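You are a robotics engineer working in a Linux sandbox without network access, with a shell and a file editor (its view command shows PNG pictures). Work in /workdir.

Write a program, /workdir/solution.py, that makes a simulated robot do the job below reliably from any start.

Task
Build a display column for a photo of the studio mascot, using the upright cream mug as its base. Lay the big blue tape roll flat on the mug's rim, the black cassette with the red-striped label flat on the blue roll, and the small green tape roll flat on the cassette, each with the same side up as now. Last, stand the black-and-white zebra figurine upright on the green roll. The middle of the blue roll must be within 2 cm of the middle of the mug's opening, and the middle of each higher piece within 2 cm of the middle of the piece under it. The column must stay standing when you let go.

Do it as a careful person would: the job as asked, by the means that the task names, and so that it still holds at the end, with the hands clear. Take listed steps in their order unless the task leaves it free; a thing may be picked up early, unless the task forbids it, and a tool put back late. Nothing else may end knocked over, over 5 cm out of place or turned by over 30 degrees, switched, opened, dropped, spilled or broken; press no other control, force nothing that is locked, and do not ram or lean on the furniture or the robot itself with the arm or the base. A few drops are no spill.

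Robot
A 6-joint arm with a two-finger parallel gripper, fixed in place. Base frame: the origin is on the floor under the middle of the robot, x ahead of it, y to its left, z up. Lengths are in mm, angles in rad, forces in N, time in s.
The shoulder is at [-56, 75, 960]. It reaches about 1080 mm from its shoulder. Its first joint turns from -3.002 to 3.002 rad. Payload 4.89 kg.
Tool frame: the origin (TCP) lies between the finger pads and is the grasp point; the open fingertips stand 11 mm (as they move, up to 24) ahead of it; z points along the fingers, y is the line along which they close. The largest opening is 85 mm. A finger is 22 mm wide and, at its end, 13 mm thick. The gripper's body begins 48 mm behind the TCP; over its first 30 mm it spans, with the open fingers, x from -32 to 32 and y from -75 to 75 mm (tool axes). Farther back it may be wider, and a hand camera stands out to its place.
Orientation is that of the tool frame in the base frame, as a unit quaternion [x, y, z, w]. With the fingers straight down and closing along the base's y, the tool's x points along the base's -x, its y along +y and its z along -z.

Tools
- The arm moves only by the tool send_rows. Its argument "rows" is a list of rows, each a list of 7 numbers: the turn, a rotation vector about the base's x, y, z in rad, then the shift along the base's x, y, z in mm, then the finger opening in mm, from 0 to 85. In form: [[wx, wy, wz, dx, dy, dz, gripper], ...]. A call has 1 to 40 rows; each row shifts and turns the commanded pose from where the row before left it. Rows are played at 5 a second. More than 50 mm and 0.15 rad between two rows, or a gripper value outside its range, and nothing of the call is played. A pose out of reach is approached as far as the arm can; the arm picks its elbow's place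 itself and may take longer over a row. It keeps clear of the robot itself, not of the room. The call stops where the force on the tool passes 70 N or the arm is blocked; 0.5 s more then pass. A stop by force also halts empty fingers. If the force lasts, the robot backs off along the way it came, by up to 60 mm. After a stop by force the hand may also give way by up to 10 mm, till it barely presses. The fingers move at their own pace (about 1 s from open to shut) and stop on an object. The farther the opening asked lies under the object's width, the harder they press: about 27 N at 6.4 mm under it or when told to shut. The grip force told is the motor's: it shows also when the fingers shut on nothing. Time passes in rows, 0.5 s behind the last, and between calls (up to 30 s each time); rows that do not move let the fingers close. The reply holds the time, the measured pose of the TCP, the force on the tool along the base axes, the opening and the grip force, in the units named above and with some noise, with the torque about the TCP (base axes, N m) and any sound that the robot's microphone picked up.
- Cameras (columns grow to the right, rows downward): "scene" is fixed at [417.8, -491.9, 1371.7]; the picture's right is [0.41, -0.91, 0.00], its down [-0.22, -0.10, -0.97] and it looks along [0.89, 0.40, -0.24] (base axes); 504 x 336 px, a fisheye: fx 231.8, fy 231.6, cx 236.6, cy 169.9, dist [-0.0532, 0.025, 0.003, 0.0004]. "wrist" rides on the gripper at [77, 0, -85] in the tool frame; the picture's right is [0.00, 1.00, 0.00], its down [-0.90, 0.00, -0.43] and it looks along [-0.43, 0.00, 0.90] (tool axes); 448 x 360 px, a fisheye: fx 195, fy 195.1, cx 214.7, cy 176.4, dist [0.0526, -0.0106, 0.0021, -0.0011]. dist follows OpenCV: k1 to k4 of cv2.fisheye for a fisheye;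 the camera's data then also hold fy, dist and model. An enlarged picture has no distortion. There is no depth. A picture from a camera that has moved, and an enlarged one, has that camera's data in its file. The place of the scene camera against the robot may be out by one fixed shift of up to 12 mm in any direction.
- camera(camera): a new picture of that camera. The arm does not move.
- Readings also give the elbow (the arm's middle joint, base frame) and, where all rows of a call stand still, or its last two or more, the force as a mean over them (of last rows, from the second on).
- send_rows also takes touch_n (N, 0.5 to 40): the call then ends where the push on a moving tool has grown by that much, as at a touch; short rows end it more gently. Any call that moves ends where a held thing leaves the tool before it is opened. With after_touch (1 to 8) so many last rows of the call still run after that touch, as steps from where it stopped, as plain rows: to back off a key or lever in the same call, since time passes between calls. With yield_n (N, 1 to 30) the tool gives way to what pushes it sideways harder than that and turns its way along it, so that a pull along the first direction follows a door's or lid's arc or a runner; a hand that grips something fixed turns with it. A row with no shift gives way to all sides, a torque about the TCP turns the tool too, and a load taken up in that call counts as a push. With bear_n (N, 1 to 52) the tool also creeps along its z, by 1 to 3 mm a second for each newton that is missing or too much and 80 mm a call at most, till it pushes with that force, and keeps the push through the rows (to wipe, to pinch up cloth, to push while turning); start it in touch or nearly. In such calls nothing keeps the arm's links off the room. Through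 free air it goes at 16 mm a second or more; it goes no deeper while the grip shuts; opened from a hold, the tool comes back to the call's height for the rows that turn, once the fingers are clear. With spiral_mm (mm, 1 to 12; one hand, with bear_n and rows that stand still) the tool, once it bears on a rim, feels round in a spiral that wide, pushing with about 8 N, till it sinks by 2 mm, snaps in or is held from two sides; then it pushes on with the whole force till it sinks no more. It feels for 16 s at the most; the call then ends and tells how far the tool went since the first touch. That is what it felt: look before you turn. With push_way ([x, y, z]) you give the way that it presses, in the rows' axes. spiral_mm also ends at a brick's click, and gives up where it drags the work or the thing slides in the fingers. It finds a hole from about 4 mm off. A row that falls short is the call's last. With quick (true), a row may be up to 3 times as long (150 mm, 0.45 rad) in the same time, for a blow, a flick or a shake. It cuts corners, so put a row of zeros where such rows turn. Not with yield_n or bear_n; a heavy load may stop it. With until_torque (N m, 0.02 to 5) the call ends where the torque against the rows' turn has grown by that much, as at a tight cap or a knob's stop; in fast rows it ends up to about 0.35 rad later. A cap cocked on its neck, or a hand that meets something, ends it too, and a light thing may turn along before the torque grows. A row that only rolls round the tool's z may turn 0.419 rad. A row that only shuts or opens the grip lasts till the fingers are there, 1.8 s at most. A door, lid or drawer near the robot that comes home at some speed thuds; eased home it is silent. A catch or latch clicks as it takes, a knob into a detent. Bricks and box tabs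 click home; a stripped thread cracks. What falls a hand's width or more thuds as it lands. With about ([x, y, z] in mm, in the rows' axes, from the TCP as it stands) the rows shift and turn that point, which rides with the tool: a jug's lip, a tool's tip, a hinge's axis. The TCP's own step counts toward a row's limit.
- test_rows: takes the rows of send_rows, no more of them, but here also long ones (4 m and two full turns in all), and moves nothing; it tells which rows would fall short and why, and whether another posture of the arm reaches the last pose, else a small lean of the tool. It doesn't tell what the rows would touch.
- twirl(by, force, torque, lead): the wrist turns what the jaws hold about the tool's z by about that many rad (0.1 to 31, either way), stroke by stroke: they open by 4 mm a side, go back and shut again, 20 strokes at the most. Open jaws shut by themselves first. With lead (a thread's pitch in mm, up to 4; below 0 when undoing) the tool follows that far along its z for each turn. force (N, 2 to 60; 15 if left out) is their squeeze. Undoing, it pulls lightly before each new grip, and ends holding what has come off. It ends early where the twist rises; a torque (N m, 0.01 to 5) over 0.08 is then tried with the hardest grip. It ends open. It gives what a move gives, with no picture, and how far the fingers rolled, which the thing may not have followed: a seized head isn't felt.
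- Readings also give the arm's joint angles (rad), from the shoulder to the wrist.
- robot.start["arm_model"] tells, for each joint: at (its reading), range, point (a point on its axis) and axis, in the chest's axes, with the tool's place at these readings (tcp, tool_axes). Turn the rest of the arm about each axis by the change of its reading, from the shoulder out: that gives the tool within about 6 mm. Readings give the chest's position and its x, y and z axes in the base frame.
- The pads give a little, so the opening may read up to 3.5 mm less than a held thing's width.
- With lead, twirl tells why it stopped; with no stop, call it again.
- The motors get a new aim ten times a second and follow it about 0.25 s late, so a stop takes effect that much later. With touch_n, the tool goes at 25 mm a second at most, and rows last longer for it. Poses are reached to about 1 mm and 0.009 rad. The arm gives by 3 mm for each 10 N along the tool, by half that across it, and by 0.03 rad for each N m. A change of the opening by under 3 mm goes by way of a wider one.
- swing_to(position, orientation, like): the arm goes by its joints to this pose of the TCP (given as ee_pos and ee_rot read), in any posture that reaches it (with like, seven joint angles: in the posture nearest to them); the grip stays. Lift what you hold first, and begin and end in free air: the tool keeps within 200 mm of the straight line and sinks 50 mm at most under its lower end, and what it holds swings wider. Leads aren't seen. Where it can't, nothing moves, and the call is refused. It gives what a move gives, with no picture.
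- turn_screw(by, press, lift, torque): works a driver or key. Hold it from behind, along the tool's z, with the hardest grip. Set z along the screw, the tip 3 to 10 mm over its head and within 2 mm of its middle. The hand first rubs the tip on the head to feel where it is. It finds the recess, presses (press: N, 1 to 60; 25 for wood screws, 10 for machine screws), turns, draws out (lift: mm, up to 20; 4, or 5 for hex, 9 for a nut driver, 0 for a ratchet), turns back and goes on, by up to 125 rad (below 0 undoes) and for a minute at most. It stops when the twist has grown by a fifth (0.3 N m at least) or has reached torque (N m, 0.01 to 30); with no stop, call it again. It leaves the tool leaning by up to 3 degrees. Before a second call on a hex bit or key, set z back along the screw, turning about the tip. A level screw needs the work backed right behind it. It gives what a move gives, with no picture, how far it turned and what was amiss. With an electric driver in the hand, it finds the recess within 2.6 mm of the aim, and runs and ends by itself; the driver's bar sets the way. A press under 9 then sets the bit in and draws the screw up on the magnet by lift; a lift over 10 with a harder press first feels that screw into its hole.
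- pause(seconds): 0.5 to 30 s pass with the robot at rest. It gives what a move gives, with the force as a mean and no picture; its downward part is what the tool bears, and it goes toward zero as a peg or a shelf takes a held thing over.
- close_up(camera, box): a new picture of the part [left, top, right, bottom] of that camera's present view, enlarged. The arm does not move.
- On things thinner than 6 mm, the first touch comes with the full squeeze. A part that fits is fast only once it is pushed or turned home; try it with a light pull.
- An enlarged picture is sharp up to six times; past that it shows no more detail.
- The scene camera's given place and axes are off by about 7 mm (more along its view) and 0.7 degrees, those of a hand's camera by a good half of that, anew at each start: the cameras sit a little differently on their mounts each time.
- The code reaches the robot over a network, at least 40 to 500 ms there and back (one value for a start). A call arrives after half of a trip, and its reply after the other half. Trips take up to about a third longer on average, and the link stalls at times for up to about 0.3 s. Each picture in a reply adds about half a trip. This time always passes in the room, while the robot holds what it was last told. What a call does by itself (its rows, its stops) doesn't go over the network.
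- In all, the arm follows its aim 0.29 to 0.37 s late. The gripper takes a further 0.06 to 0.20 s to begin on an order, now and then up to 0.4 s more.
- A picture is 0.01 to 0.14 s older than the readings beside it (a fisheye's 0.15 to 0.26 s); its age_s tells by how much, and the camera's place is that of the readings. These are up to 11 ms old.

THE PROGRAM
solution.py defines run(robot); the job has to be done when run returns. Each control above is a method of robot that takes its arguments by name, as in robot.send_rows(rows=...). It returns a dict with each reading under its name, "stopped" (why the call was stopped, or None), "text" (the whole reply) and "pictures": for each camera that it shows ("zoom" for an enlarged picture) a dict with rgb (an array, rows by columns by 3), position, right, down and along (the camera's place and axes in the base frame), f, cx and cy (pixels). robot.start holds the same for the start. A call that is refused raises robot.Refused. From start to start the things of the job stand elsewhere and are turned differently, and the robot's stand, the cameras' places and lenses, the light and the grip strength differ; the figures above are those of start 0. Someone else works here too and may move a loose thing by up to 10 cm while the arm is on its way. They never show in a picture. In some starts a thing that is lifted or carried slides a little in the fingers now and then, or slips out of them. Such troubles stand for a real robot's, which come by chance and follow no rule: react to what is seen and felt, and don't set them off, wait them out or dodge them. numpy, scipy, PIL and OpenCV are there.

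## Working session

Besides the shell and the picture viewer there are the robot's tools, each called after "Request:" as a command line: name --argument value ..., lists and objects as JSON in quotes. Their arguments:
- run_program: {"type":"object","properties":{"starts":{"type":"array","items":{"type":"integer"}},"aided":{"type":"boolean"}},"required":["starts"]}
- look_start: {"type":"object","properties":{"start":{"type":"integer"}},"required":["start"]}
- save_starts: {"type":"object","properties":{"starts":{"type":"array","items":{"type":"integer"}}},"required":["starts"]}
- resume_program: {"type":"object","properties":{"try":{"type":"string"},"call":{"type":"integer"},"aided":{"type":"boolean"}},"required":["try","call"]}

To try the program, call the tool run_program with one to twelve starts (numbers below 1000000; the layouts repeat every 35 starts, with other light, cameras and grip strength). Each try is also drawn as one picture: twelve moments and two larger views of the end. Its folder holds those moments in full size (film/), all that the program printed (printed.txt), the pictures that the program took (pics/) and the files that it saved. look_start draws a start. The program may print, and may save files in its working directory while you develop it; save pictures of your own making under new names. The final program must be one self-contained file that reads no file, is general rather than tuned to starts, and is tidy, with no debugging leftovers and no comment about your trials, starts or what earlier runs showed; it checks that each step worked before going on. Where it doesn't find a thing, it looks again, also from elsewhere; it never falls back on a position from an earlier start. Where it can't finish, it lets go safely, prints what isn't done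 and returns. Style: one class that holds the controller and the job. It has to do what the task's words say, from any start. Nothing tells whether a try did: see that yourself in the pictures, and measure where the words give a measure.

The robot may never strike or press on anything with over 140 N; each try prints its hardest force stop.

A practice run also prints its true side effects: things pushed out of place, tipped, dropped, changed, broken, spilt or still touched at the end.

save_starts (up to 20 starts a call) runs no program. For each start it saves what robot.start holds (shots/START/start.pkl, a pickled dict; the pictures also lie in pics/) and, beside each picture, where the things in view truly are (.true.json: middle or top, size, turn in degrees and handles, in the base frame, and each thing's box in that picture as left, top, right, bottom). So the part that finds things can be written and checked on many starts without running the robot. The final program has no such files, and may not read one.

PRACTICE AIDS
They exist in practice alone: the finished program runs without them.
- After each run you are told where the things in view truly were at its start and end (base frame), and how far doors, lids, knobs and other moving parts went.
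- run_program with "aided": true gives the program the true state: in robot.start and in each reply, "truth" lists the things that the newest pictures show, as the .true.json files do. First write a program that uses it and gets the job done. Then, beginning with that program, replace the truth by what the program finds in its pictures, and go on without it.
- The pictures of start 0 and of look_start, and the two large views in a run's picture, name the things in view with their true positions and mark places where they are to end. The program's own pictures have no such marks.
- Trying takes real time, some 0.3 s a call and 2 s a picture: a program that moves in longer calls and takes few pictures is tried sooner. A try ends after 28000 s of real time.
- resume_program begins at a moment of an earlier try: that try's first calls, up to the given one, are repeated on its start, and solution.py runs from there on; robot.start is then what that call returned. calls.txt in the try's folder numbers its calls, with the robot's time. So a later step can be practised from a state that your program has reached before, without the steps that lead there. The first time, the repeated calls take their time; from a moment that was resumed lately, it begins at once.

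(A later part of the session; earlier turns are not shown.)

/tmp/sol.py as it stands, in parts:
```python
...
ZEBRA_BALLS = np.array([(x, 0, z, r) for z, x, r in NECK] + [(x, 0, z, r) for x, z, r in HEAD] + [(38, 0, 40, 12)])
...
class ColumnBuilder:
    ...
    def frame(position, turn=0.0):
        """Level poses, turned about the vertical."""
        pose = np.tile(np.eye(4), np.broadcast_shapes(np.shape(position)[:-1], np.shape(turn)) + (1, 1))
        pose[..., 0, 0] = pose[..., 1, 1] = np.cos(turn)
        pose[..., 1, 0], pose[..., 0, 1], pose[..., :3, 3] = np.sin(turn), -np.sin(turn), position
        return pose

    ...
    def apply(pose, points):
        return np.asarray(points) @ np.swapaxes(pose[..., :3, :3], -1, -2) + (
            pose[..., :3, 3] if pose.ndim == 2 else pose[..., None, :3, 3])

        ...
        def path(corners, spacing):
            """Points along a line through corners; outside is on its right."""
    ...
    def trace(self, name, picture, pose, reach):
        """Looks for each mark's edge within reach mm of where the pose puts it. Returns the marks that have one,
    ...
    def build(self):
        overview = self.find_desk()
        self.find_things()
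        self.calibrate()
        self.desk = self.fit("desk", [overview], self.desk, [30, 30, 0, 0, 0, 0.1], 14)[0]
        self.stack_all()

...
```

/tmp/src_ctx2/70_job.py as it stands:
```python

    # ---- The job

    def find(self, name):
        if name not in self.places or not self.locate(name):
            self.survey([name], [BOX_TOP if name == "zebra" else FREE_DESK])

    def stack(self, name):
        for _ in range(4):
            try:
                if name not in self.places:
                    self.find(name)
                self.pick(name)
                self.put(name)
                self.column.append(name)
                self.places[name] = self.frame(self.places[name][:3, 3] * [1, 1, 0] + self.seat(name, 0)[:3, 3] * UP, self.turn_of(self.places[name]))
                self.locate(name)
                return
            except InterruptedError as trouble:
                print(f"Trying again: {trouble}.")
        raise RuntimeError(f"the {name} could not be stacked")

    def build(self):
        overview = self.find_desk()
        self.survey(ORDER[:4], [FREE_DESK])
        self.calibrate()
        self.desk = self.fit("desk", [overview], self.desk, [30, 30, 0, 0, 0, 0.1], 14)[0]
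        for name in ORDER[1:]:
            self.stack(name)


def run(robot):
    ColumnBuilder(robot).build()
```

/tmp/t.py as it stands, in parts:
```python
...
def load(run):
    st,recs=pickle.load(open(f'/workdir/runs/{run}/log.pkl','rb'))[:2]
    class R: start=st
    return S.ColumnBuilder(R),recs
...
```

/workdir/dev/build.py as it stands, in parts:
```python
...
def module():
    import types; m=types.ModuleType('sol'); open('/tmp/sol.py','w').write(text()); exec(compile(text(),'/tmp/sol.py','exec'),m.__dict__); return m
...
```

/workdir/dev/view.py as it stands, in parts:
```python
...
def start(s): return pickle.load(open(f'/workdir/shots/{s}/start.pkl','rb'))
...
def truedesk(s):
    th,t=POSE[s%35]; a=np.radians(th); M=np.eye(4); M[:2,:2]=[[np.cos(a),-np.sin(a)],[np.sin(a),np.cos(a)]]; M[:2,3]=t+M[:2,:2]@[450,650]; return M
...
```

```bash
cd /workdir; cat src/70_job.py; cat dev/x_log.py dev/x_drop.py dev/build.py dev/res.sh dev/tr.sh; ls runs | tail -50
```

```text
    # ---- The job

    def off_seat(self, name):
        """How far a piece is from where and how it belongs on the column."""
        place = self.places[name]
        return self.apart(name, place, self.seat(name, self.turn_of(place)))

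    def is_on_column(self, name):
        return np.linalg.norm((self.places[name] - self.seat(name, 0))[:3, 3]) < 70

    def column_stayed(self):
        """Whether the column is seen, from where the hand is, to stand where it was last measured."""
        for name in reversed(self.column):
            before = self.places[name]
            picture = self.look_closely(self.apply(before, self.outline(name, 14)))
            place, share, count = self.fit(name, [picture], before, ON_TABLE)
            if share > 0.6 and count > 11:
                ray = (before - self.eye(picture))[:3, 3]
                return np.linalg.norm(np.cross((place - before)[:3, 3], ray)) < 5 * np.linalg.norm(ray)
        return False

    def mind_mug(self):
        """Breaks off if the bare mug is seen, from where the hand is, to stand somewhere else than before."""
        if len(self.column) == 1 and not self.is_on_column(ORDER[1]):
            seen = self.look_about("mug")
            if seen is not None and self.apart("mug", self.places["mug"], seen) > 12:
                self.lift_clear()
                raise InterruptedError("the mug has been moved")

    def check_column(self):
        """Goes and measures the column, from its top down to the first piece that has not moved, and strikes off
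        the pieces that are out of place. Returns whether all that was stacked is still there."""
        stacked = self.column[1:]
        for name in reversed(stacked):
            before = self.places[name]
            if not self.locate(name):
                del self.places[name]
            elif self.apart(name, before, self.places[name]) < 3:
                break
            elif name == stacked[0]:
                self.places["mug"] = self.shifted(self.places["mug"], (self.places[name] - before)[:3, 3] * [1, 1, 0])
        self.column[1:] = itertools.takewhile(lambda name: name in self.places and self.off_seat(name) < 14, stacked)
        if len(self.column) == 1:
            self.find("mug")
        return self.column[1:] == stacked

    def take_stock(self):
        """Measures the piece that is due, which may have fallen anywhere, and the column unless that lies on it."""
        if not self.held and self.column != ORDER:
            name = ORDER[len(self.column)]
            self.find(name)
            if self.is_on_column(name):
                return
        self.check_column()

    def stack(self, name):
        """Gets the next piece onto the column, from wherever it is."""
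        if self.held and self.held[0] != name:
            self.set_aside()
        if not self.held:
            self.find(name)
            if self.off_seat(name) > TOLERANCE[name]:
                self.pick(name)
        if self.held:
            if name == "cassette" and self.held[1][2, 2] > 0:
                self.turn_over()
            self.put()
            self.find(name)
        if self.off_seat(name) > TOLERANCE[name]:
            raise InterruptedError(f"the {name} is {self.off_seat(name):.0f} mm off its seat")
        self.column.append(name)

    def build(self):
        overview = self.find_desk()
        self.find_things()
        self.calibrate()
        self.desk = self.fit("desk", [overview], self.desk, [30, 30, 0, 0, 0, 0.1], 14)[0]
        self.stack_all()

    def stack_all(self):
        """Stacks piece after piece. After any trouble it looks at the column and goes on from what it sees."""
        for _ in range(14):
            try:
                self.take_stock()
                for name in ORDER[len(self.column):]:
                    self.stack(name)
                if self.check_column():
                    return
            except InterruptedError as trouble:
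                print(f"Trying again: {trouble}.")
        raise RuntimeError("too many things went wrong")

    def stand_clear(self):
        """Puts down what the hand may still hold and draws it back."""
        if self.held:
            self.set_aside()
        if self.desk is not None:
            heading = self.turn_of(self.desk)
            self.go_to_any([self.lookout(heading + aside) for aside in (0, 0.4, -0.4)])

    def work(self):
        for step in (self.build, self.stand_clear):
            try:
                step()
            except (RuntimeError, InterruptedError, self.robot.Refused) as trouble:
                print(f"Stopped: {trouble}.")
        missing = ORDER[len(self.column):]
        print(f"Not done: {', '.join(missing)} not on the column." if missing else "The column stands.")


def run(robot):
    ColumnBuilder(robot).work()
import pickle,time,traceback
_NAMES={'mug':'mug','masking tape':'blue roll','cassette':'cassette','insulating tape':'green roll','zebra figurine':'zebra'}
def _truepose(t):
    n=_NAMES[t['name']]; a=np.radians(t['yaw']); p=np.array(t['centre'],float); p[2]=t['foot_top_z'][0]
    if n=='mug': p[:2]-=19*np.array([np.cos(a),np.sin(a)])
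    if n=='zebra': a+=np.pi; p[:2]-=12.5*np.array([np.cos(a),np.sin(a)])
    return ColumnBuilder.frame(p,a)@(UPTURNED[0] if n=='cassette' and t['tilt']>170 else np.eye(4))
class _Spy:
    def __init__(s,r): s._r=r; s.start=r.start; s.Refused=r.Refused; s.truth={}; s.n=0; s.clock=0; s.notes=[]; s.take(r.start)
    def take(s,x):
        T=x.get('truth') or []
        if isinstance(T,dict): T=T.get('things',[])
        for t in T:
            if t['name'] in _NAMES: s.truth[_NAMES[t['name']]]=t
        s.clock=x.get('clock',s.clock)
    def __getattr__(s,k):
        def f(**kw):
            x=getattr(s._r,k)(**kw); s.n+=1; s.take(x)
            if x.get('stopped') and 'as much as was asked' not in x['stopped'] or 'out of reach' in x['text'] or 'thud' in x['text'] or 'sound' in x['text']: _say(s,'!!',k,x.get('stopped'),x.get('ee_pos'),x.get('opening'),x.get('wrist_force'),[l[:150] for l in x['text'].split('\n') if any(w in l for w in('reach','thud','sound','hear'))])
            elif x.get('stopped'): _say(s,'  touch',x.get('ee_pos'),x.get('wrist_force'),x.get('ft_torque'))
            if k=='send_rows': s.notes.append((s.n,kw,{a:v for a,v in x.items() if a not in('pictures','truth')}))
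            return x
        return f
def _deskerr(b,D,spy):
    t=spy.truth.get('zebra')
    return 'zebra at %s'%np.round((np.linalg.inv(D)@_truepose(t))[:2,3]-[328,-1077],1) if t else ''
def _say(spy,*a):
    with open('trace.txt','a') as f: print(spy.n,round(spy.clock),*a,file=f)
def _instrument(robot):
    spy=_Spy(robot); old=None
    if 'RESUME' in globals(): spy.start,old=pickle.load(open('/workdir/runs/%s/log.pkl'%RESUME[0],'rb'))[:2]; old=old[RESUME[1]]; spy.n=old['call']; spy.truth=old['truth']
    b=ColumnBuilder(spy); recs=[]
    if old: b.reading=dict(old['reading'],**robot.start); b.places=dict(old['places']); b.held=old['held']; b.column=list(old['column']); b.desk=old['desk']; b.mount_error=old['mount_error']; b.grip=old['grip']; b.width=old['width']
    pass; r1=lambda x:np.round(x,1).tolist()
    def state(): return dict(reading={k:v for k,v in b.reading.items() if k not in('pictures','truth')},places=dict(b.places),held=b.held,column=list(b.column),desk=b.desk,mount_error=b.mount_error.copy(),grip=b.grip,width=b.width,truth=dict(spy.truth),call=spy.n)
    for m in('look','look_closely'):
        def w(*a,_f=getattr(b,m)):
            p=_f(*a); recs.append(dict(state(),pic={k:v for k,v in p.items() if k not in('colour','clear')},fits=[])); return p
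        setattr(b,m,w)
    def fitlog(name,r):
        t=spy.truth.get(name); e=''
        if name=='desk': e=_deskerr(b,r[0],spy)
        if t and r[0] is not None: e='err %s tilt %s/%s'%(r1((r[0]-_truepose(t))[:3,3]),r1(np.degrees(np.arccos(np.clip(r[0][2,2],-1,1)))),t['tilt'])
        if recs: recs[-1]['fits'].append((name,r))
        if r[1]>0.5 or not quiet[0]: _say(spy,'  #%d'%(len(recs)-1),name,round(r[1],2),r[2],e)
    depth=[0]; quiet=[0]
    def scan(*a,_f=b.scan):
        quiet[0]=1; r=_f(*a); quiet[0]=0; return r
    b.scan=scan
    for m in('search','fit','sight_askew'):
        def w(name,*a,_f=getattr(b,m),**k):
            depth[0]+=1; r=_f(name,*a,**k); depth[0]-=1
            if not depth[0]: fitlog(name,r)
            return r
        setattr(b,m,w)
    for m in('pick','put','lower','calibrate','survey','rummage','examine','find_desk','stack','locate','set_aside','turn_over','check_column','column_stayed','hover','pull_out','flip_wrist','stand_clear','check_hold'):
        if not hasattr(b,m): continue
        def w(*a,_f=getattr(b,m),_m=m,**k):
            _m=='check_hold' or _say(spy,_m,*[x for x in a if isinstance(x,str)]); r=_f(*a,**k)
            if _m=='calibrate': _say(spy,' mount',r1(b.mount_error*[1,1,1,57,57,57]))
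            if _m=='column_stayed' and not r: _say(spy,' NOT stayed')
            if _m=='check_hold' and not r: _say(spy,'!! hold not seen')
            if _m=='lower': _say(spy,' ok' if r else ' NOT OK',b.reading['wrist_force'],b.reading['opening'])
            if _m=='pick': _say(spy,' held',b.reading['opening'],'tilt',r1(np.degrees(np.arccos(-b.tool()[2,2]))),r1(b.joints()))
            return r
        setattr(b,m,w)
    return spy,b,recs,state
def run(robot):
    spy,b,recs,state=_instrument(robot)
    try: _main(spy,b) if '_main' in globals() else b.work()
    except Exception: _say(spy,traceback.format_exc()); print(traceback.format_exc()[-300:])
    finally: pickle.dump((spy.start,recs),open('log.pkl','wb')); pickle.dump(spy.notes,open('notes.pkl','wb')); _say(spy,'end cpu',round(time.process_time()))
DROP=['blue roll','cassette','green roll']
def _main(spy,b):
    rng=np.random.default_rng(int(spy.start['pictures']['wrist']['rgb'].sum())+SEED); todo=set(DROP); send=spy._r.send_rows; st={'drive':0}
    def drive(*a,_f=b.drive):
        st['drive']=1
        try: return _f(*a)
        finally: st['drive']=0
    b.drive=drive
    def send_rows(rows,**k):
        f=_Spy.__getattr__(spy,'send_rows')
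        if st['drive'] and b.held and b.held[0] in todo and rng.random()<len(rows)/14 and len(rows)>4:
            todo.discard(b.held[0]); n=rng.integers(1,len(rows)-2); w=b.width+5
            x=f(rows=rows[:n]+[r[:6]+[w] for r in rows[n:n+3]]+[[0]*6+[w]]*2)
            _say(spy,'!! FORCED DROP',b.held[0],np.round(np.linalg.inv(b.desk)@[*x['ee_pos'],1])[:3])
            return dict(f(rows=[[0]*7]*6),stopped='left the tool')
        return f(rows=rows,**k)
    spy.send_rows=send_rows
    b.work()
SEED=0
import glob,sys
def text(): return ''.join(open(f).read() for f in sorted(glob.glob('/workdir/src/*.py')))
def module():
    import types; m=types.ModuleType('sol'); open('/tmp/sol.py','w').write(text()); exec(compile(text(),'/tmp/sol.py','exec'),m.__dict__); return m
if __name__=='__main__':
    open('/workdir/solution.py','w').write(text()+''.join('\n'+open(f).read() for f in sys.argv[1:]))
#!/bin/bash
# usage: res.sh RUN REC
cd /workdir/dev
cat > x_res.py <<X
RESUME=('$1',$2)
def _main(spy,b):
    b.build=b.stack_all; b.work()
X
python3 build.py x_log.py x_res.py
python3 -c "
import pickle; r=pickle.load(open('/workdir/runs/$1/log.pkl','rb'))[1][$2]; print('call',r['call'],r['column'],r['held'] and r['held'][0])"
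#!/bin/bash
# usage: tr.sh TAG [tail]
cut -c1-125 /workdir/runs/$1*/trace.txt | sed -E 's/send_rows //; s/; the commanded pose is now the measured one//' | grep -vE '#[0-9]+ [a-z ]+ 0\.[0-4]' | uniq -f 2 | tail -${2:-40}
020_start9
021_start12
021_start17
021_start19
021_start23
021_start30
021_start34
022_start12
022_start23
023_start12
023_start17
023_start21
023_start25
023_start30
023_start32
024_start16
024_start17
024_start19
024_start21
024_start22
024_start24
024_start7
025_start7
026_start7
027_start7
028_start7
029_start10
029_start14
029_start15
029_start18
029_start20
029_start3
030_start15
030_start21
030_start25
030_start26
030_start28
030_start31
030_start33
031_start35
031_start38
031_start39
031_start40
031_start44
032_start38
032_start39
032_start40
032_start44
032_start45
032_start46
```

```bash
cd /workdir; cat dev/summ.py dev/drops.py dev/off.py dev/dry.py; ls -la runs/030_start21; dev/tr.sh 030_start21 200 | head -90
```

```text
import sys,glob,re
for tag in sys.argv[1:]:
  for d in sorted(glob.glob(f'/workdir/runs/{tag}*')):
    try: L=open(d+'/trace.txt').read().split('\n')
    except: print(d,'no trace'); continue
    print('==',d.split('/')[-1],L[-2], '|', ' '.join(open(d+'/printed.txt').read().split('\n'))[-420:])
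    last=''; seen={}
    for l in L:
        if ' stack ' in l: last=l.split('stack ')[1]
        if '!!' in l or 'NOT OK' in l or 'set_aside' in l or 'Error' in l or (' survey' in l and last and last!='zebra'): 
            key=last+re.sub(r'[-\d. ,]','',l)[:40]; seen[key]=seen.get(key,0)+1
            if seen[key]<3: print('   ',last,':',re.sub(r'send_rows |; the commanded pose is now the measured one|, approached as far as the arm can','',l)[:150])
import sys,glob,pickle,re,numpy as np
sys.path.insert(0,'/workdir/dev')
from view import *
np.set_printoptions(suppress=True,precision=0)
for tag in sys.argv[1:]:
  for d in sorted(glob.glob(f'/workdir/runs/{tag}*')):
    L=open(d+'/trace.txt').read().split('\n')
    ev=[(int(l.split()[0]),l) for l in L if 'left the tool' in l or 'FORCED' in l]
    if not ev: continue
    st,recs=pickle.load(open(d+'/log.pkl','rb'))[:2]
    D=np.linalg.inv(truedesk(int(d.split('start')[1]))); last=-9
    for n,l in ev:
        if n-last<4: continue
        last=n; b=[r for r in recs if r['call']<=n]
        if not b or not b[-1]['held']: continue
        name=b[-1]['held'][0]; k0=len(b); aft=[]
        for r in recs[k0:]:
            if r['held']: break
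            aft.append(r)
        if not aft: print(d.split('/')[-1],name,'still held'); continue
        t=aft[min(2,len(aft)-1)]['truth'][name]; mug=(D@truepose(aft[0]['truth']['mug']))[:2,3]
        p=np.array([float(x) for x in re.search(r'\[([-\d., ]+)\]',l).group(1).replace(',',' ').split()])
        if 'FORCED' not in l: p=(D@[*p,1])[:3]
        acts=[w for x in L if x and x.split()[0].isdigit() and n<=int(x.split()[0])<=aft[-1]['call'] for w in x.split()[2:3] if w in('survey','rummage','pull_out','pick','examine')]
        print(d.split('/')[-1],'#%d'%k0,'F' if 'FORCED' in l else 'real',name,'tcp',p,'->',(D@[*t['centre'],1])[:3],'tilt',t['tilt'],'mug',mug,'%ds'%(aft[-1]['reading']['clock']-b[-1]['reading']['clock']),*acts)
import sys,pickle,glob,numpy as np
sys.path.insert(0,'/workdir/dev')
from view import *; import build
S=build.module(); np.set_printoptions(precision=1,suppress=True)
def load(run):
    st,recs=pickle.load(open(f'/workdir/runs/{run}/log.pkl','rb'))[:2]
    class R: start=st
    return S.ColumnBuilder(R),recs
def at(b,r):
    b.reading=r['reading']; b.places=dict(r['places']); b.held=r['held']; b.desk=r['desk']; b.grip=r['grip']; b.width=r['width']; b.column=list(r['column']); b.mount_error=r['mount_error']
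    return b.prepare(r['pic'])
if __name__=='__main__':
  for run,ks in (('031_start40',(22,31,33,34)),('031_start44',(20,23)),('031_start38',(22,)),('030_start31',(11,19,20))):
    b,recs=load(run)
    for k in ks:
        p=at(b,recs[k]); b.places.pop('blue roll',None)
        f=b.search('mug',p,b.around(b.places['mug'],130,3.5,[0]),3,S.ON_TABLE)
        print(run,k,round(f[1],2),f[2],(f[0]-truepose(recs[k]['truth']['mug']))[:3,3])
import sys,time,types; sys.path.insert(0,'/workdir/dev')
from view import *; import build
S=build.module(); np.set_printoptions(suppress=True,precision=2)
class Fake:
    Refused=KeyError
    def __init__(s,st): s.start=st; s.t=0; s.calls=0; s.low=99
    def put(s,P,post,op):
        j=s.b.inverse(P,post)[0]
        return {'ee_pos':P[:3,3],'ee_rot':Rot.from_matrix(P[:3,:3]).as_quat(),'joint angles':np.insert(j,2,0),'opening':op,'stopped':None,'text':'','wrist_force':[0,0,0]}
    def send_rows(s,rows,**k):
        b=s.b; P=b.tool(); s.t+=len(rows)/5+.7; s.calls+=1
        for r in rows:
            assert np.linalg.norm(r[3:6])<=50 and np.linalg.norm(r[:3])<=.15,r
            P[:3,:3]=Rot.from_rotvec(r[:3]).as_matrix()@P[:3,:3]; P[:3,3]+=r[3:6]
        x=s.put(P,np.sign(b.joints()[4]),max(b.grip,s.w))
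        if k.get('touch_n')==2.5 and b.held: x=s.put(b.shifted(b.tool(),-4*S.UP),np.sign(b.joints()[4]),max(b.grip,s.w)); x['stopped']='touch'
        return x
    def swing_to(s,position,orientation,like):
        P=np.eye(4); P[:3,:3]=Rot.from_quat(orientation).as_matrix(); P[:3,3]=position; return s.put(P,np.sign(like[5]),s.b.grip)
def dry(s,move=None):
    R=Fake(start(s)); b=S.ColumnBuilder(R); R.b=b; R.w=0; D=truedesk(s); T=truths(s%35); T['zebra']=D@b.frame([328,-1077,1013],np.radians(68)); T.setdefault('green roll',D@b.frame([350,-250,800]))
    if move: move(b,D,T)
    log=[]
    def find_desk(): b.send(b.forward(b.joint_line(b.joints(),b.inverse(b.lookout(np.arctan2(*(T['blue roll'][:3,3]-b.base)[1::-1])))[0],36))[0]); b.desk=D
    def scan(names,spots):
        inside=lambda n:np.linalg.norm(spots-T[n][:3,3],axis=1).min()<12
        if 'zebra' in names: log.append('scan%d'%np.linalg.norm((b.tool()@b.mount-T['zebra'])[:3,3]))
        return [(n,(T[n],.9,99)) for n in names if inside(n)]
    b.look_about=lambda n:None; b.find_desk=find_desk; b.scan=scan; b.observe=lambda *a:True; b.check_hold=b.column_stayed=lambda:True; b.fit=lambda n,p,pose,*a,**k:(pose,1,99)
    def approach(n,_f=b.approach):
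        g,w=_f(n); R.w=w; z=g[:3,2]
        log.append('%s t%.0f'%(n[:4],np.degrees(np.arccos(-z[2])))+(' w%d h%.0f d%.0f'%(w,np.degrees(np.arctan2(-g[0,1],g[1,1])),b.tip_length(44)+(g[:3,3]-[0,0,16])@z) if n=='zebra' else '')); return g,w
    def route(*a,_f=b.route):
        r=_f(*a)
        if r is None: log.append('NOROUTE')
        return r
    def pull(n,_f=b.pull_out): R.w=0; log.append('pull'); return _f(n)
    def turn(_f=b.turn_over): log.append('turn'); _f(); log.append('t%.0f'%np.degrees(np.arccos(-b.held[1][2,2])))
    b.turn_over=turn; b.approach=approach; b.route=route; b.pull_out=pull
    S.print=lambda x:log.append(x[:60]) if 'Not done' not in x else 0
    t=time.time(); b.work(); print(s,*log,'sim%d cpu%d'%(R.t,time.time()-t),sep=' | ',flush=True); return b
if __name__=='__main__':
    for s in map(int,sys.argv[1:]): dry(s)
total 37012
drwxr-xr-x  2 agent agent     4096 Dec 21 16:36 .
drwxr-xr-x 83 agent agent     4096 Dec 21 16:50 ..
-rw-r--r--  1 agent agent     3445 Jan  1  1970 calls.txt
-rw-r--r--  1 agent agent  1648567 Jan  1  1970 film.png
-rw-r--r--  1 agent agent 35955626 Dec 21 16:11 log.pkl
-rw-r--r--  1 agent agent   172299 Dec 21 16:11 notes.pkl
-rw-r--r--  1 agent agent       19 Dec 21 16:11 printed.txt
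-rw-r--r--  1 agent agent    86670 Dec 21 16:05 solution.py
-rw-r--r--  1 agent agent     6400 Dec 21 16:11 trace.txt
0 0 find_desk
0 0   #-1 blue roll 1.0 88 err [6.5, 4.5, 0.0] tilt 0.0/0
2 4   #0 blue roll 1.0 88 err [8.1, 0.0, 0.0] tilt 0.0/0
2 4   #0 desk 0.93 65 zebra at [-7.3  0.6]
2 4 survey
4 8   #1 mug 0.91 59 err [6.4, 3.2, 0.0] tilt 0.0/0
5 8   #2 blue roll 1.0 88 err [6.8, 4.3, 0.0] tilt 0.0/0
5 8   #2 cassette 0.84 104 err [6.2, 2.3, 0.0] tilt 0.0/0
6 8   #3 cassette 0.55 16 err [73.1, 55.3, 8.7] tilt 180.0/0
6 8   #3 cassette 0.55 16 err [73.3, 55.2, 8.7] tilt 180.0/0
7 8   #4 mug 0.82 9 err [331.7, -146.2, 0.0] tilt 0.0/0
7 8   #4 cassette 0.51 29 err [248.5, -435.5, 0.0] tilt 0.0/0
7 8   #4 cassette 0.67 10 err [247.3, -434.9, 8.7] tilt 180.0/0
7 8   #4 cassette 0.67 10 err [247.4, -434.7, 8.7] tilt 180.0/0
8 8   #5 green roll 0.98 63 err [7.2, 4.1, 0.0] tilt 0.0/0
9 8 calibrate
11 22   #7 blue roll 1.0 88 err [6.5, 4.3, -2.3] tilt 0.7/0
13 26   #8 blue roll 1.0 88 err [4.8, -4.6, -3.0] tilt 0.6/0
15 30   #9 blue roll 1.0 88 err [-4.8, -6.4, -2.8] tilt 0.7/0
17 38   #10 blue roll 1.0 88 err [-3.8, 6.6, -3.1] tilt 0.5/0
17 38   #10 blue roll 1.0 351 err [-0.4, -0.0, 0.0] tilt 0.0/0
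17 38   #10 blue roll 1.0 352 err [-0.4, -0.0, 0.0] tilt 0.0/0
17 38  mount [-4.5, -2.4, -5.9, 0.4, 0.0, -0.1]
17 38   #10 desk 0.97 56 zebra at [3.1 1.2]
17 38 check_column
17 38 locate mug
19 42   #11 mug 1.0 56 err [-1.3, 0.4, 0.0] tilt 0.0/0
19 42 stack blue roll
19 42 locate blue roll
21 44   #12 blue roll 1.0 88 err [-0.4, 0.2, 0.0] tilt 0.0/0
21 44 pick blue roll
24 52   #13 blue roll 1.0 76 err [-0.2, -0.0, 0.0] tilt 0.0/0
27 57   #14 blue roll 1.0 67 err [-0.1, 0.3, 0.0] tilt 0.0/0
33 68   #15 blue roll 1.0 57 err [-0.0, 0.4, 0.4] tilt 0.7/0
33 68  held 19.4 tilt 0.3 [-0.6, -0.0, 2.3, 2.3, 1.6, -1.4]
33 68 put
34 68   #16 blue roll 1.0 57 err [-0.0, 0.4, 0.4] tilt 0.7/0
34 68 hover
36 73 column_stayed
37 73  NOT stayed
37 73 check_column
37 73 locate mug
39 76   #18 mug 1.0 56 err [-1.3, 0.2, 0.0] tilt 0.0/0
40 76   #19 blue roll 1.0 56 err [-0.8, -0.6, 0.8] tilt 0.6/0
40 76 hover
41 78 column_stayed
42 78  NOT stayed
43 78   #21 blue roll 1.0 56 err [-0.2, -0.1, 1.0] tilt 0.5/1
43 78 lower
47 86   touch [499.6, -264.6, 923.6] [-0.3, -0.6, 0.5] [-0.02, -0.04, 0.0]
48 86   #22 blue roll 1.0 56 err [-0.5, -0.1, 0.6] tilt 0.4/0
50 89  ok [0.3, -0.2, 0.7] 33.5
51 92 locate blue roll
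53 94   #23 blue roll 1.0 88 err [-0.4, 0.1, 0.0] tilt 0.0/0
53 94 stack cassette
53 94 locate cassette
55 98   #24 cassette 0.98 122 err [-0.5, -0.3, 0.0] tilt 0.0/0
55 98 pick cassette
58 106   #25 cassette 0.97 120 err [-0.9, 0.7, 0.0] tilt 0.0/0
61 111   #26 cassette 0.97 120 err [-1.1, -0.0, 0.0] tilt 0.0/0
66 119   #27 cassette 0.83 89 err [-0.2, 0.3, 1.5] tilt 1.9/0
66 119   #27 cassette 0.87 93 err [-0.3, 0.2, 1.1] tilt 1.7/0
66 119  held 63.9 tilt 0.3 [-0.3, 0.3, 2.0, 2.3, 1.6, -1.8]
66 119 put
67 119   #28 cassette 0.91 96 err [-0.2, 0.1, 1.0] tilt 2.7/0
67 119 hover
69 126 column_stayed
70 126   #29 blue roll 0.95 18 err [-0.2, 0.2, 0.0] tilt 0.0/0
71 126   #30 cassette 0.92 102 err [-1.5, 0.0, 2.6] tilt 2.4/3
71 126 lower
75 134   touch [528.8, -300.0, 943.1] [0.4, 1.0, -0.5] [-0.04, 0.01, 0.01]
76 134   #31 cassette 0.84 93 err [-1.3, 0.2, 1.6] tilt 0.6/1
76 134   #31 cassette 0.88 96 err [1.6, 2.6, 1.2] tilt 3.2/1
78 138  ok [0.3, 0.1, 0.1] 77.8
79 141 locate cassette
81 143   #32 cassette 0.81 100 err [-0.7, 0.2, 0.0] tilt 0.0/0
81 143 stack green roll
81 143 locate green roll
83 146   #33 green roll 1.0 64 err [0.0, 0.1, 0.0] tilt 0.0/0
83 146 pick green roll
83 146 pull_out green roll
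84 155 flip_wrist
90 174   #34 green roll 1.0 57 err [0.5, 0.1, 0.0] tilt 0.0/0
96 196 locate green roll
96 196 flip_wrist
102 214   #35 green roll 1.0 64 err [-0.5, -0.3, 0.0] tilt 0.0/0
105 224   #36 green roll 1.0 64 err [-0.1, -0.2, 0.0] tilt 0.0/0
108 230   #37 green roll 1.0 64 err [-0.1, -0.2, 0.0] tilt 0.0/0
113 239   #38 green roll 1.0 52 err [0.3, 0.0, 0.4] tilt 0.4/0
113 239  held 59.9 tilt 0.4 [-0.4, 0.3, 2.0, 2.3, 1.6, 0.6]
```

```bash
cd /workdir/dev; cat > /tmp/h.py <<'E'
import pickle,sys,glob,numpy as np
for tag in sys.argv[1:]:
 for d in sorted(glob.glob(f'/workdir/runs/{tag}*')):
    try: N=pickle.load(open(d+'/notes.pkl','rb'))
    except: continue
    L=[l.split() for l in open(d+'/trace.txt') if l.strip()]
    a=[int(l[0]) for l in L if len(l)>2 and l[2]=='held']; b=[int(l[0]) for l in L if len(l)>2 and l[2]=='lower']
    if not a or not b: continue
    out=[]; prev=None
    for n,kw,x in N:
        if prev is not None and a[0]-2<=n<=b[0]:
            z=prev[2]+np.cumsum(np.array(kw['rows'])[:,5])
            out.append('%d:%d>%d>%d'%(n,prev[2],z.max(),z[-1]))
        prev=x['ee_pos']
    print(d[-12:],*out)
E
python3 /tmp/h.py 029 030
```

```text
/029_start10 33:828>828>828 34:828>870>870 37:871>957>938
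/029_start14 30:828>828>828 31:828>870>870 34:870>951>938
/029_start15 49:828>828>828 50:828>870>870 53:870>937>937 55:937>1017>1017 58:1015>1017>1017 61:1019>1026>1017 64:1018>1131>1131 71:1129>1140>1131 78:1132>1142>1131 85:1132>1113>842
/029_start18 33:829>829>829 34:829>871>871 37:871>964>938
/029_start20 30:828>828>828 31:828>870>870 34:870>953>938 36:938>1018>1018 39:1016>999>937
s/029_start3 32:828>828>828 33:828>870>870 36:870>949>937 38:937>1017>1017 41:1017>1000>937
/030_start15 46:828>828>828 47:828>848>848 50:848>948>948 51:950>958>936
/030_start21 31:827>827>827 32:827>878>878 35:878>948>948 36:949>949>936 38:936>1017>1017 41:1017>995>936
/030_start25 30:828>828>828 31:828>884>884 34:884>949>949 35:949>951>937 37:938>1019>1019 40:1019>1003>936
/030_start26 33:827>827>827 34:827>883>883 37:884>948>948 38:947>946>936
/030_start28 30:828>828>828 31:828>879>879 34:878>949>949 35:952>952>937 37:933>1018>1018 40:1020>1002>937
/030_start31 31:828>828>828 32:828>863>863 35:863>949>949 36:951>949>937 38:934>1017>1017 41:1018>1018>1017 44:1016>1002>937
/030_start33 31:828>828>828 32:828>884>884 35:883>949>949 36:950>954>937 38:938>1017>1017 41:1018>998>937
```

```bash
cd /workdir/dev; cat show.py; python3 show.py 030_start21:17,20,16 030_start26:17,18 029_start10:17; grep -A3 column_stayed ../runs/030_start2[1568]/trace.txt | grep -E "mug|NOT" | head -20
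```

```text
import sys; sys.path.insert(0,'/workdir/dev')
from view import *; import build
S=build.module(); np.set_printoptions(suppress=True,precision=1)
ims=[]
for a in sys.argv[1:]:
    tag,ks=a.split(':'); b,recs=run(tag,S)
    for k in map(int,ks.split(',')):
        r=recs[k]; p=restore(b,r); im=gam(p['rgb'][...,::-1].copy(),0.8)
        for n,f in r['fits'][-4:]:
            if f[0] is not None: im=draw(b,n,p,f[0],0,im)
        cv2.putText(im,f'{tag} #{k}',(2,12),0,0.45,(0,255,255),1); ims.append(im)
sheet(ims,3,'/tmp/o.png')
../runs/030_start21/trace.txt-37 73   #17 mug 0.3 3 err [-1.3, 0.4, 0.0] tilt 0.0/0
../runs/030_start21/trace.txt-37 73  NOT stayed
../runs/030_start21/trace.txt-42 78   #20 mug 0.27 3 err [-1.0, 0.7, 0.0] tilt 0.0/0
../runs/030_start21/trace.txt-42 78  NOT stayed
../runs/030_start21/trace.txt-148 296  NOT stayed
../runs/030_start21/trace.txt-153 301  NOT stayed
../runs/030_start25/trace.txt-36 85   #17 mug 0.61 11 err [-1.5, -1.1, 0.0] tilt 0.0/0
../runs/030_start25/trace.txt-36 85  NOT stayed
../runs/030_start25/trace.txt-41 92   #20 mug 0.0 0 err [1.1, -0.0, 0.0] tilt 0.0/0
../runs/030_start25/trace.txt-41 92  NOT stayed
../runs/030_start25/trace.txt-146 355  NOT stayed
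../runs/030_start26/trace.txt-39 74   #17 mug 0.93 14 err [-3.3, -1.8, 0.0] tilt 0.0/0
../runs/030_start28/trace.txt-36 76   #17 mug 0.36 4 err [0.7, -1.9, 0.0] tilt 0.0/0
../runs/030_start28/trace.txt-36 76  NOT stayed
../runs/030_start28/trace.txt-41 82   #20 mug 0.3 3 err [0.5, -0.8, 0.0] tilt 0.0/0
../runs/030_start28/trace.txt-41 82  NOT stayed
```

View /tmp/o.png

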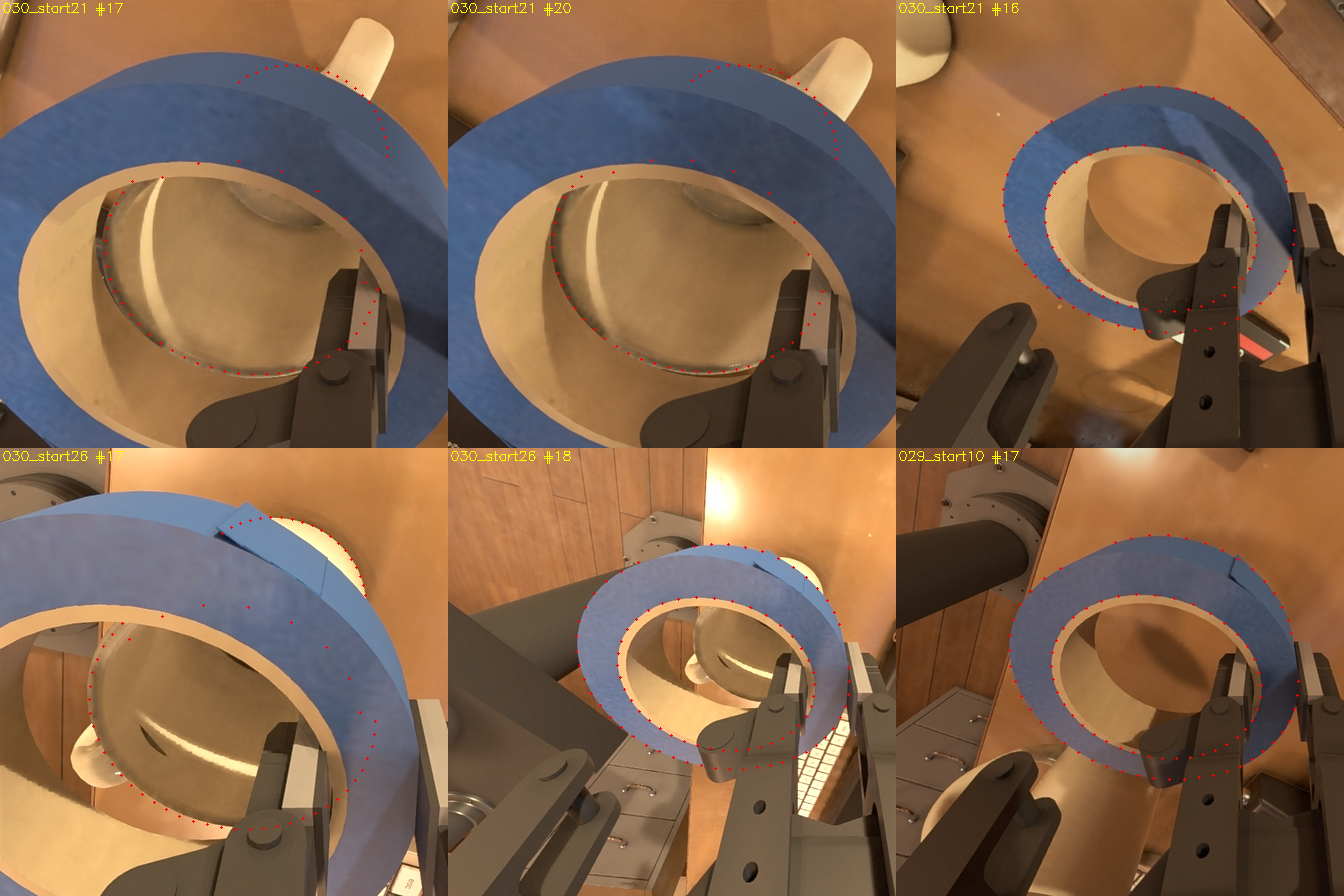

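```bash
cd /workdir/runs; for d in 0[12]* 030* 031* 032*; do [ -f $d/trace.txt ] || continue; awk -v d=$d '/ stack /{p=$4" "$5} /FORCED/{f=1} /left the tool/{ if(!f) print d,p,$1,$2; f=0}' $d/trace.txt; done | awk '{k=$1" "$2; if(!(k in s)){s[k]=1; print}}' | column -c 200; grep -l "" */trace.txt | wc -l
```

```text
66bash: column: command not found
```

```bash
cd /workdir/runs; grep -h "slipped" */printed.txt | sort | uniq -c; grep -l "zebra slipped" */printed.txt; for d in 02[0-9]* 030*; do [ -f $d/printed.txt ] && echo "$d $(tr '\n' ' ' < $d/printed.txt | sed 's/Trying again: //g' | cut -c1-150)"; done
```

```text
     16 Trying again: the blue roll slipped out of the fingers.
     19 Trying again: the cassette slipped out of the fingers.
      8 Trying again: the green roll slipped out of the fingers.
020_start19 Stopped: the blue roll was not found. Not done: blue roll, cassette, green roll, zebra not on the column. 
020_start23 the blue roll slipped out of the fingers. Stopped: the zebra could not be set down on the desk. Stopped: the zebra could not be set down on the desk. 
020_start27 the blue roll slipped out of the fingers. the cassette slipped out of the fingers. the zebra is 16 mm off its seat. The column stands. 
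020_start4 the cassette was not between the fingers. the zebra is 16 mm off its seat. The column stands. 
020_start5 The column stands. 
020_start9 the blue roll slipped out of the fingers. the green roll slipped out of the fingers. The column stands. 
021_start12 Stopped: row 1 steps farther than a row can; nothing moved. Not done: green roll, zebra not on the column. 
021_start17 Stopped: the mug was not found. Stopped: row 1 steps farther than a row can; nothing moved. Not done: blue roll, cassette, green roll, zebra not on th
021_start19 the cassette slipped out of the fingers. the cassette was not between the fingers. the cassette was not between the fingers. the zebra was not between
021_start23 the cassette slipped out of the fingers. The column stands. 
021_start30 Stopped: the zebra could not be set down on the desk. Stopped: the zebra could not be set down on the desk. Not done: zebra not on the column. 
021_start34 The column stands. 
022_start12 would fall short: row 18, 19, 20, 21, 22, 23, 24, 25, 26, 27, 28, 29, 30, 31, 32, 33, 34, 35, 36, 37, 38, 39, 40 (row 18: the arm would meet the robot
022_start23 would fall short: row 18, 19, 20, 21, 22, 23, 24, 25, 26, 27, 28, 29, 30, 31, 32, 33, 34, 35, 36, 37, 38, 39, 40 (row 18: the arm would meet the robot
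023_start12 the zebra was not between the fingers. held like that, the zebra could not be set on the green roll. The column stands. 
023_start17 Stopped: the zebra was not found. Not done: zebra not on the column. 
023_start21 the blue roll slipped out of the fingers. the cassette slipped out of the fingers. the green roll slipped out of the fingers. Stopped: the hand cannot
023_start25 Stopped: the zebra was not found. Not done: zebra not on the column. 
023_start30 the cassette slipped out of the fingers. the cassette slipped out of the fingers. The column stands. 
023_start32 The column stands. 
024_start16 The column stands. 
024_start17 The column stands. 
024_start19 the cassette was not between the fingers. the zebra was not between the fingers. The column stands. 
024_start21 the cassette slipped out of the fingers. Stopped: the hand cannot reach the cassette, 928 mm from the shoulder. Not done: cassette, green roll, zebra 
024_start22 the cassette was not between the fingers. Stopped: the hand cannot reach the cassette, 805 mm from the shoulder. Not done: cassette, green roll, zebra
024_start24 The column stands. 
024_start7 the cassette slipped out of the fingers. Stopped: the hand cannot reach the cassette, 715 mm from the shoulder. Not done: cassette, green roll, zebra 
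025_start7 solution.py:1399: RuntimeWarning: invalid value encountered in arccos   if t and r[0] is not None: e='err %s tilt %s/%s'%(r1((r[0]-_truepose(t))[:3,3]
026_start7 Stopped: the cassette was not found. Not done: cassette, green roll, zebra not on the column. 
027_start7 the cassette was not where it had been seen. the cassette was not between the fingers. the cassette was not between the fingers. the cassette was not 
028_start7 held like that, the cassette could not be turned over. The column stands. 
029_start10 the cassette slipped out of the fingers. The column stands. 
029_start14 The column stands. 
029_start15 Stopped: the mug was not found. Not done: blue roll, cassette, green roll, zebra not on the column. 
029_start18 The column stands. 
029_start20 The column stands. 
029_start3 The column stands. 
030_start15 the blue roll was not between the fingers. The column stands. 
030_start21 The column stands. 
030_start25 The column stands. 
030_start26 The column stands. 
030_start28 The column stands. 
030_start31 The column stands. 
030_start33 The column stands. 
```

```bash
cd /workdir/dev; cat view.py | head -60; cat > /tmp/r.py <<'E'
import sys; sys.path.insert(0,'/workdir/dev')
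from view import *; import build
S=build.module(); np.set_printoptions(suppress=True,precision=0)
out=[]
for s in range(35):
    st=start(s)
    class R: start=st
    b=S.ColumnBuilder(R); D=truedesk(s); Z=D@b.frame([328,-1077,1013],np.radians(68))
    balls=b.apply(Z,S.ZEBRA_BALLS[:,:3]); d=np.linalg.norm(balls-b.base,axis=1)-S.ZEBRA_BALLS[:,3]
    out.append((np.linalg.norm(Z[:3,3]-b.base),s,d.min(),d.argmin(),(np.linalg.inv(D)@[*b.base,1])[:3], (np.linalg.inv(Z)@[*b.base,1])[:3]))
for o in sorted(out,key=lambda o:o[0])[-13:]: print('%.0f layout %d nearest surface %.0f ball %d'%o[:4],o[4],o[5])
E
python3 /tmp/r.py
```

```text
import numpy as np, pickle, cv2, sys
from scipy.spatial.transform import Rotation as Rot
sys.path.insert(0,'/workdir/dev')
from explib import proj
def load(run): return pickle.load(open(f'/workdir/runs/{run}/log.pkl','rb'))
def rect(c,O,U,V,ur,vr,s=2.5,grid=20):
    u=np.arange(ur[0],ur[1],1/s); v=np.arange(vr[0],vr[1],1/s)
    uu,vv=np.meshgrid(u,v); P=np.array(O,float)+uu[...,None]*np.array(U,float)+vv[...,None]*np.array(V,float)
    q=proj(c,P).astype(np.float32)
    im=cv2.remap(c['rgb'][...,::-1].copy(),q[...,0],q[...,1],cv2.INTER_CUBIC)
    if grid:
        ov=im.copy()
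        for a in range(int(np.ceil(ur[0]/grid))*grid,int(ur[1]),grid):
            X=int((a-ur[0])*s); cv2.line(ov,(X,0),(X,im.shape[0]),(0,255,0),1)
        for a in range(int(np.ceil(vr[0]/grid))*grid,int(vr[1]),grid):
            Y=int((a-vr[0])*s); cv2.line(ov,(0,Y),(im.shape[1],Y),(0,255,0),1)
        im=cv2.addWeighted(im,0.75,ov,0.25,0)
        for a in range(int(np.ceil(ur[0]/grid/2))*grid*2,int(ur[1]),grid*2): cv2.putText(im,str(a),(int((a-ur[0])*s),12),0,0.4,(0,255,255),1)
        for a in range(int(np.ceil(vr[0]/grid/2))*grid*2,int(vr[1]),grid*2): cv2.putText(im,str(a),(0,int((a-vr[0])*s)),0,0.4,(0,255,255),1)
    return im
def gam(im,g=0.6): return (255*(im/255.)**g).astype(np.uint8)
def sheet(ims,n,path):
    H=max(i.shape[0] for i in ims); W=max(i.shape[1] for i in ims)
    ims=[np.pad(i,((0,H-i.shape[0]),(0,W-i.shape[1]),(0,0))) for i in ims]
    while len(ims)%n: ims.append(np.zeros_like(ims[0]))
    cv2.imwrite(path,np.vstack([np.hstack(ims[i:i+n]) for i in range(0,len(ims),n)]))
def rays(c,uv):
    uv=np.atleast_2d(np.array(uv,float)); x=(uv[:,0]-c['cx'])/c['f']; y=(uv[:,1]-c['cy'])/c.get('fy',c['f'])
    if c.get('model')=='fisheye':
        t=np.hypot(x,y); th=t.copy(); k=c['dist']
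        for i in range(10): th=t/(1+k[0]*th**2+k[1]*th**4+k[2]*th**6+k[3]*th**8)
        d=np.c_[np.sin(th)*x/t,np.sin(th)*y/t,np.cos(th)]
    else: d=np.c_[x,y,np.ones(len(x))]
    d=d@np.array([c['right'],c['down'],c['along']]); return d/np.linalg.norm(d,axis=1)[:,None]
POSE=pickle.load(open('/workdir/pose.pkl','rb'))
def todesk(c,s):
    th,t=POSE[s]; R=Rot.from_euler('z',-th,degrees=True).as_matrix(); c=dict(c)
    c['position']=R@(c['position']-np.r_[t,0])
    for k in('right','down','along'): c[k]=R@c[k]
    return c
def start(s): return pickle.load(open(f'/workdir/shots/{s}/start.pkl','rb'))
def tri(obs):
    A=np.zeros((3,3));b=np.zeros(3)
    for c,uv in obs:
        d=rays(c,uv)[0]; M=np.eye(3)-np.outer(d,d); A+=M; b+=M@c['position']
    P=np.linalg.solve(A,b); return np.round(P),[round(float(np.linalg.norm(proj(c,P)-uv)),1) for c,uv in obs]
import types
def fake(S,st):
    return S.ColumnBuilder(types.SimpleNamespace(start=st))
def truedesk(s):
    th,t=POSE[s%35]; a=np.radians(th); M=np.eye(4); M[:2,:2]=[[np.cos(a),-np.sin(a)],[np.sin(a),np.cos(a)]]; M[:2,3]=t+M[:2,:2]@[450,650]; return M
import json
NAMES={'mug':'mug','masking tape':'blue roll','cassette':'cassette','insulating tape':'green roll','zebra figurine':'zebra'}
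def truepose(t):
    n=NAMES[t['name']]; a=np.radians(t['yaw']); p=np.array(t['centre'],float); p[2]=t['foot_top_z'][0]
    if n=='mug': p[:2]-=19*np.array([np.cos(a),np.sin(a)])
    if n=='zebra': a+=np.pi; p[:2]-=12.5*np.array([np.cos(a),np.sin(a)])
    M=np.eye(4); M[:2,:2]=[[np.cos(a),-np.sin(a)],[np.sin(a),np.cos(a)]]; M[:3,3]=p; return M
def truths(s):
    T={}
926 layout 33 nearest surface 902 ball 0 [-358. -458.  960.] [317. 868. -53.]
1058 layout 25 nearest surface 1035 ball 0 [-551. -490.  960.] [ 215. 1035.  -53.]
1059 layout 17 nearest surface 1035 ball 0 [-551. -489.  960.] [ 216. 1035.  -53.]
1082 layout 27 nearest surface 1059 ball 0 [-509. -393.  960.] [ 321. 1032.  -53.]
1096 layout 19 nearest surface 1073 ball 0 [-491. -350.  960.] [ 367. 1032.  -53.]
1104 layout 21 nearest surface 1076 ball 11 [-341. -200.  960.] [563. 949. -53.]
1142 layout 8 nearest surface 1119 ball 0 [-558. -358.  960.] [ 335. 1091.  -53.]
1175 layout 2 nearest surface 1147 ball 11 [-391. -149.  960.] [ 591. 1014.  -53.]
1269 layout 1 nearest surface 1237 ball 11 [-340.    0.  960.] [ 748. 1023.  -53.]
1269 layout 13 nearest surface 1237 ball 11 [-341.    0.  960.] [ 749. 1023.  -53.]
1289 layout 6 nearest surface 1260 ball 11 [-458.  -57.  960.] [ 651. 1111.  -53.]
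1308 layout 29 nearest surface 1273 ball 11 [-240.  100.  960.] [878. 968. -53.]
1369 layout 22 nearest surface 1339 ball 11 [-459.   42.  960.] [ 743. 1149.  -53.]
```

```bash
cd /workdir; cat > /tmp/r2.py <<'E'
import sys,glob,json; sys.path.insert(0,'/workdir/dev')
from view import *
np.set_printoptions(suppress=True,precision=0)
for s in range(35):
    names=set(); z=None
    for f in glob.glob(f'/workdir/shots/{s}/**/*.true.json',recursive=True):
        J=json.load(open(f)); J=J['things'] if isinstance(J,dict) else J
        for t in J:
            names.add(t['name'])
            if 'zebra' in t['name']: z=t['centre']
    print(s, None if z is None else (np.linalg.inv(truedesk(s))@[*z,1])[:3], len(names), end=' | ')
print(names)
E
python3 /tmp/r2.py
```

```text
0 [  333. -1065.  1056.] 5 | 1 None 4 | 2 None 16 | 3 [  333. -1065.  1056.] 5 | 4 None 5 | 5 [  333. -1065.  1056.] 16 | 6 [  333. -1065.  1056.] 16 | 7 [  333. -1065.  1056.] 15 | 8 [  333. -1065.  1056.] 5 | 9 [  333. -1065.  1056.] 5 | 10 [  333. -1065.  1056.] 5 | 11 [  333. -1065.  1056.] 5 | 12 None 4 | 13 None 16 | 14 [  333. -1065.  1056.] 5 | 15 [  333. -1065.  1056.] 9 | 16 [  333. -1065.  1056.] 5 | 17 None 16 | 18 [  333. -1065.  1056.] 5 | 19 [  333. -1065.  1056.] 16 | 20 [  333. -1065.  1056.] 5 | 21 [  333. -1065.  1056.] 14 | 22 None 6 | 23 [  333. -1065.  1056.] 16 | 24 [  333. -1065.  1056.] 5 | 25 [  333. -1065.  1056.] 16 | 26 [  333. -1065.  1056.] 6 | 27 [  333. -1065.  1056.] 16 | 28 [  333. -1065.  1056.] 5 | 29 [  333. -1065.  1056.] 16 | 30 [  333. -1065.  1056.] 16 | 31 [  333. -1065.  1056.] 5 | 32 [  333. -1065.  1056.] 5 | 33 [  333. -1065.  1056.] 6 | 34 [  333. -1065.  1056.] 16 | {'interface level dial', 'masking tape', 'tab key', 'esc key', 'cassette', 'ctrl key', 'zebra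 figurine', 'controller trim a knob', 'shift key', 'fn key', 'leather pick pouch', 'insulating tape', 'caps key', 'wooden shim', 'mug', 'alt key'}
```

```bash
cd /workdir/src; rm -rf /tmp/src_ctx8; cp -r /workdir/src /tmp/src_ctx8; cat ../dev/ed.py; cat /tmp/d1.py /tmp/d2.py; cd ../dev; python3 v.py 031_start40:8,10,34 032_start46:107,115 030_start21:33,34,35 2>&1 | tail -3; cat v.py
```

```text
def sub(f,a,b,n=1):
    f='/workdir/src/'+f; s=open(f).read(); assert s.count(a)>=1,(f,a); open(f,'w').write(s.replace(a,b) if n==0 else s.replace(a,b,n))
import sys; sys.path.insert(0,'/workdir/dev')
from dry import *
def flip(b,D,T): T['cassette']=T['cassette']@S.UPTURNED[0]
def at(tag,k):
    def f(b,D,T):
        r=run(tag,S)[1][k]; T['cassette']=truepose(r['truth']['cassette'])
        if r['truth']['cassette']['tilt']>170: flip(b,D,T)
    return f
a=sys.argv[1]
if a=='0': dry(7,at('024_start7',45)); dry(21,at('024_start21',57)); dry(22,at('024_start22',24)); dry(0,flip)
else:
    for s in (27,11,23,5): dry(s,flip)
import sys; sys.path.insert(0,'/workdir/dev')
import dry; from dry import *
def mv(name,d):
    def f(b,D,T):
        v=(T[name]-T['mug'])[:3,3]; T[name]=T[name].copy(); T[name][:3,3]=T['mug'][:3,3]+d*v/np.linalg.norm(v)
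        def lc(_f=b.lift_clear):
            a=b.tool()[:3,3]; c=b.clearance(b.joints()[None]); _f(); print('   lift',b.held and b.held[0],b.tool()[:3,3]-a,c,b.clearance(b.joints()[None]))
        b.lift_clear=lc
    return f
k=int(sys.argv[1])
for s,n,d in [[(15,'blue roll',100),(3,'cassette',95)],[(20,'blue roll',98),(19,'green roll',85),(21,'green roll',200)]][k]: dry(s,mv(n,d))
import sys,pickle,numpy as np,cv2
out=[]
for a in sys.argv[1:]:
    run,ks=a.split(':'); recs=pickle.load(open(f'/workdir/runs/{run}/log.pkl','rb'))[1]
    for k in ks.split(','):
        im=cv2.resize(recs[int(k)]['pic']['rgb'][...,::-1].copy(),(660,660),interpolation=cv2.INTER_CUBIC); cv2.putText(im,f'{run} {k}',(5,20),0,.6,(0,255,255),2); out.append(im)
while len(out)%2: out.append(out[0]*0)
cv2.imwrite('/tmp/o.png',np.vstack([np.hstack(out[i:i+2]) for i in range(0,len(out),2)]))
```

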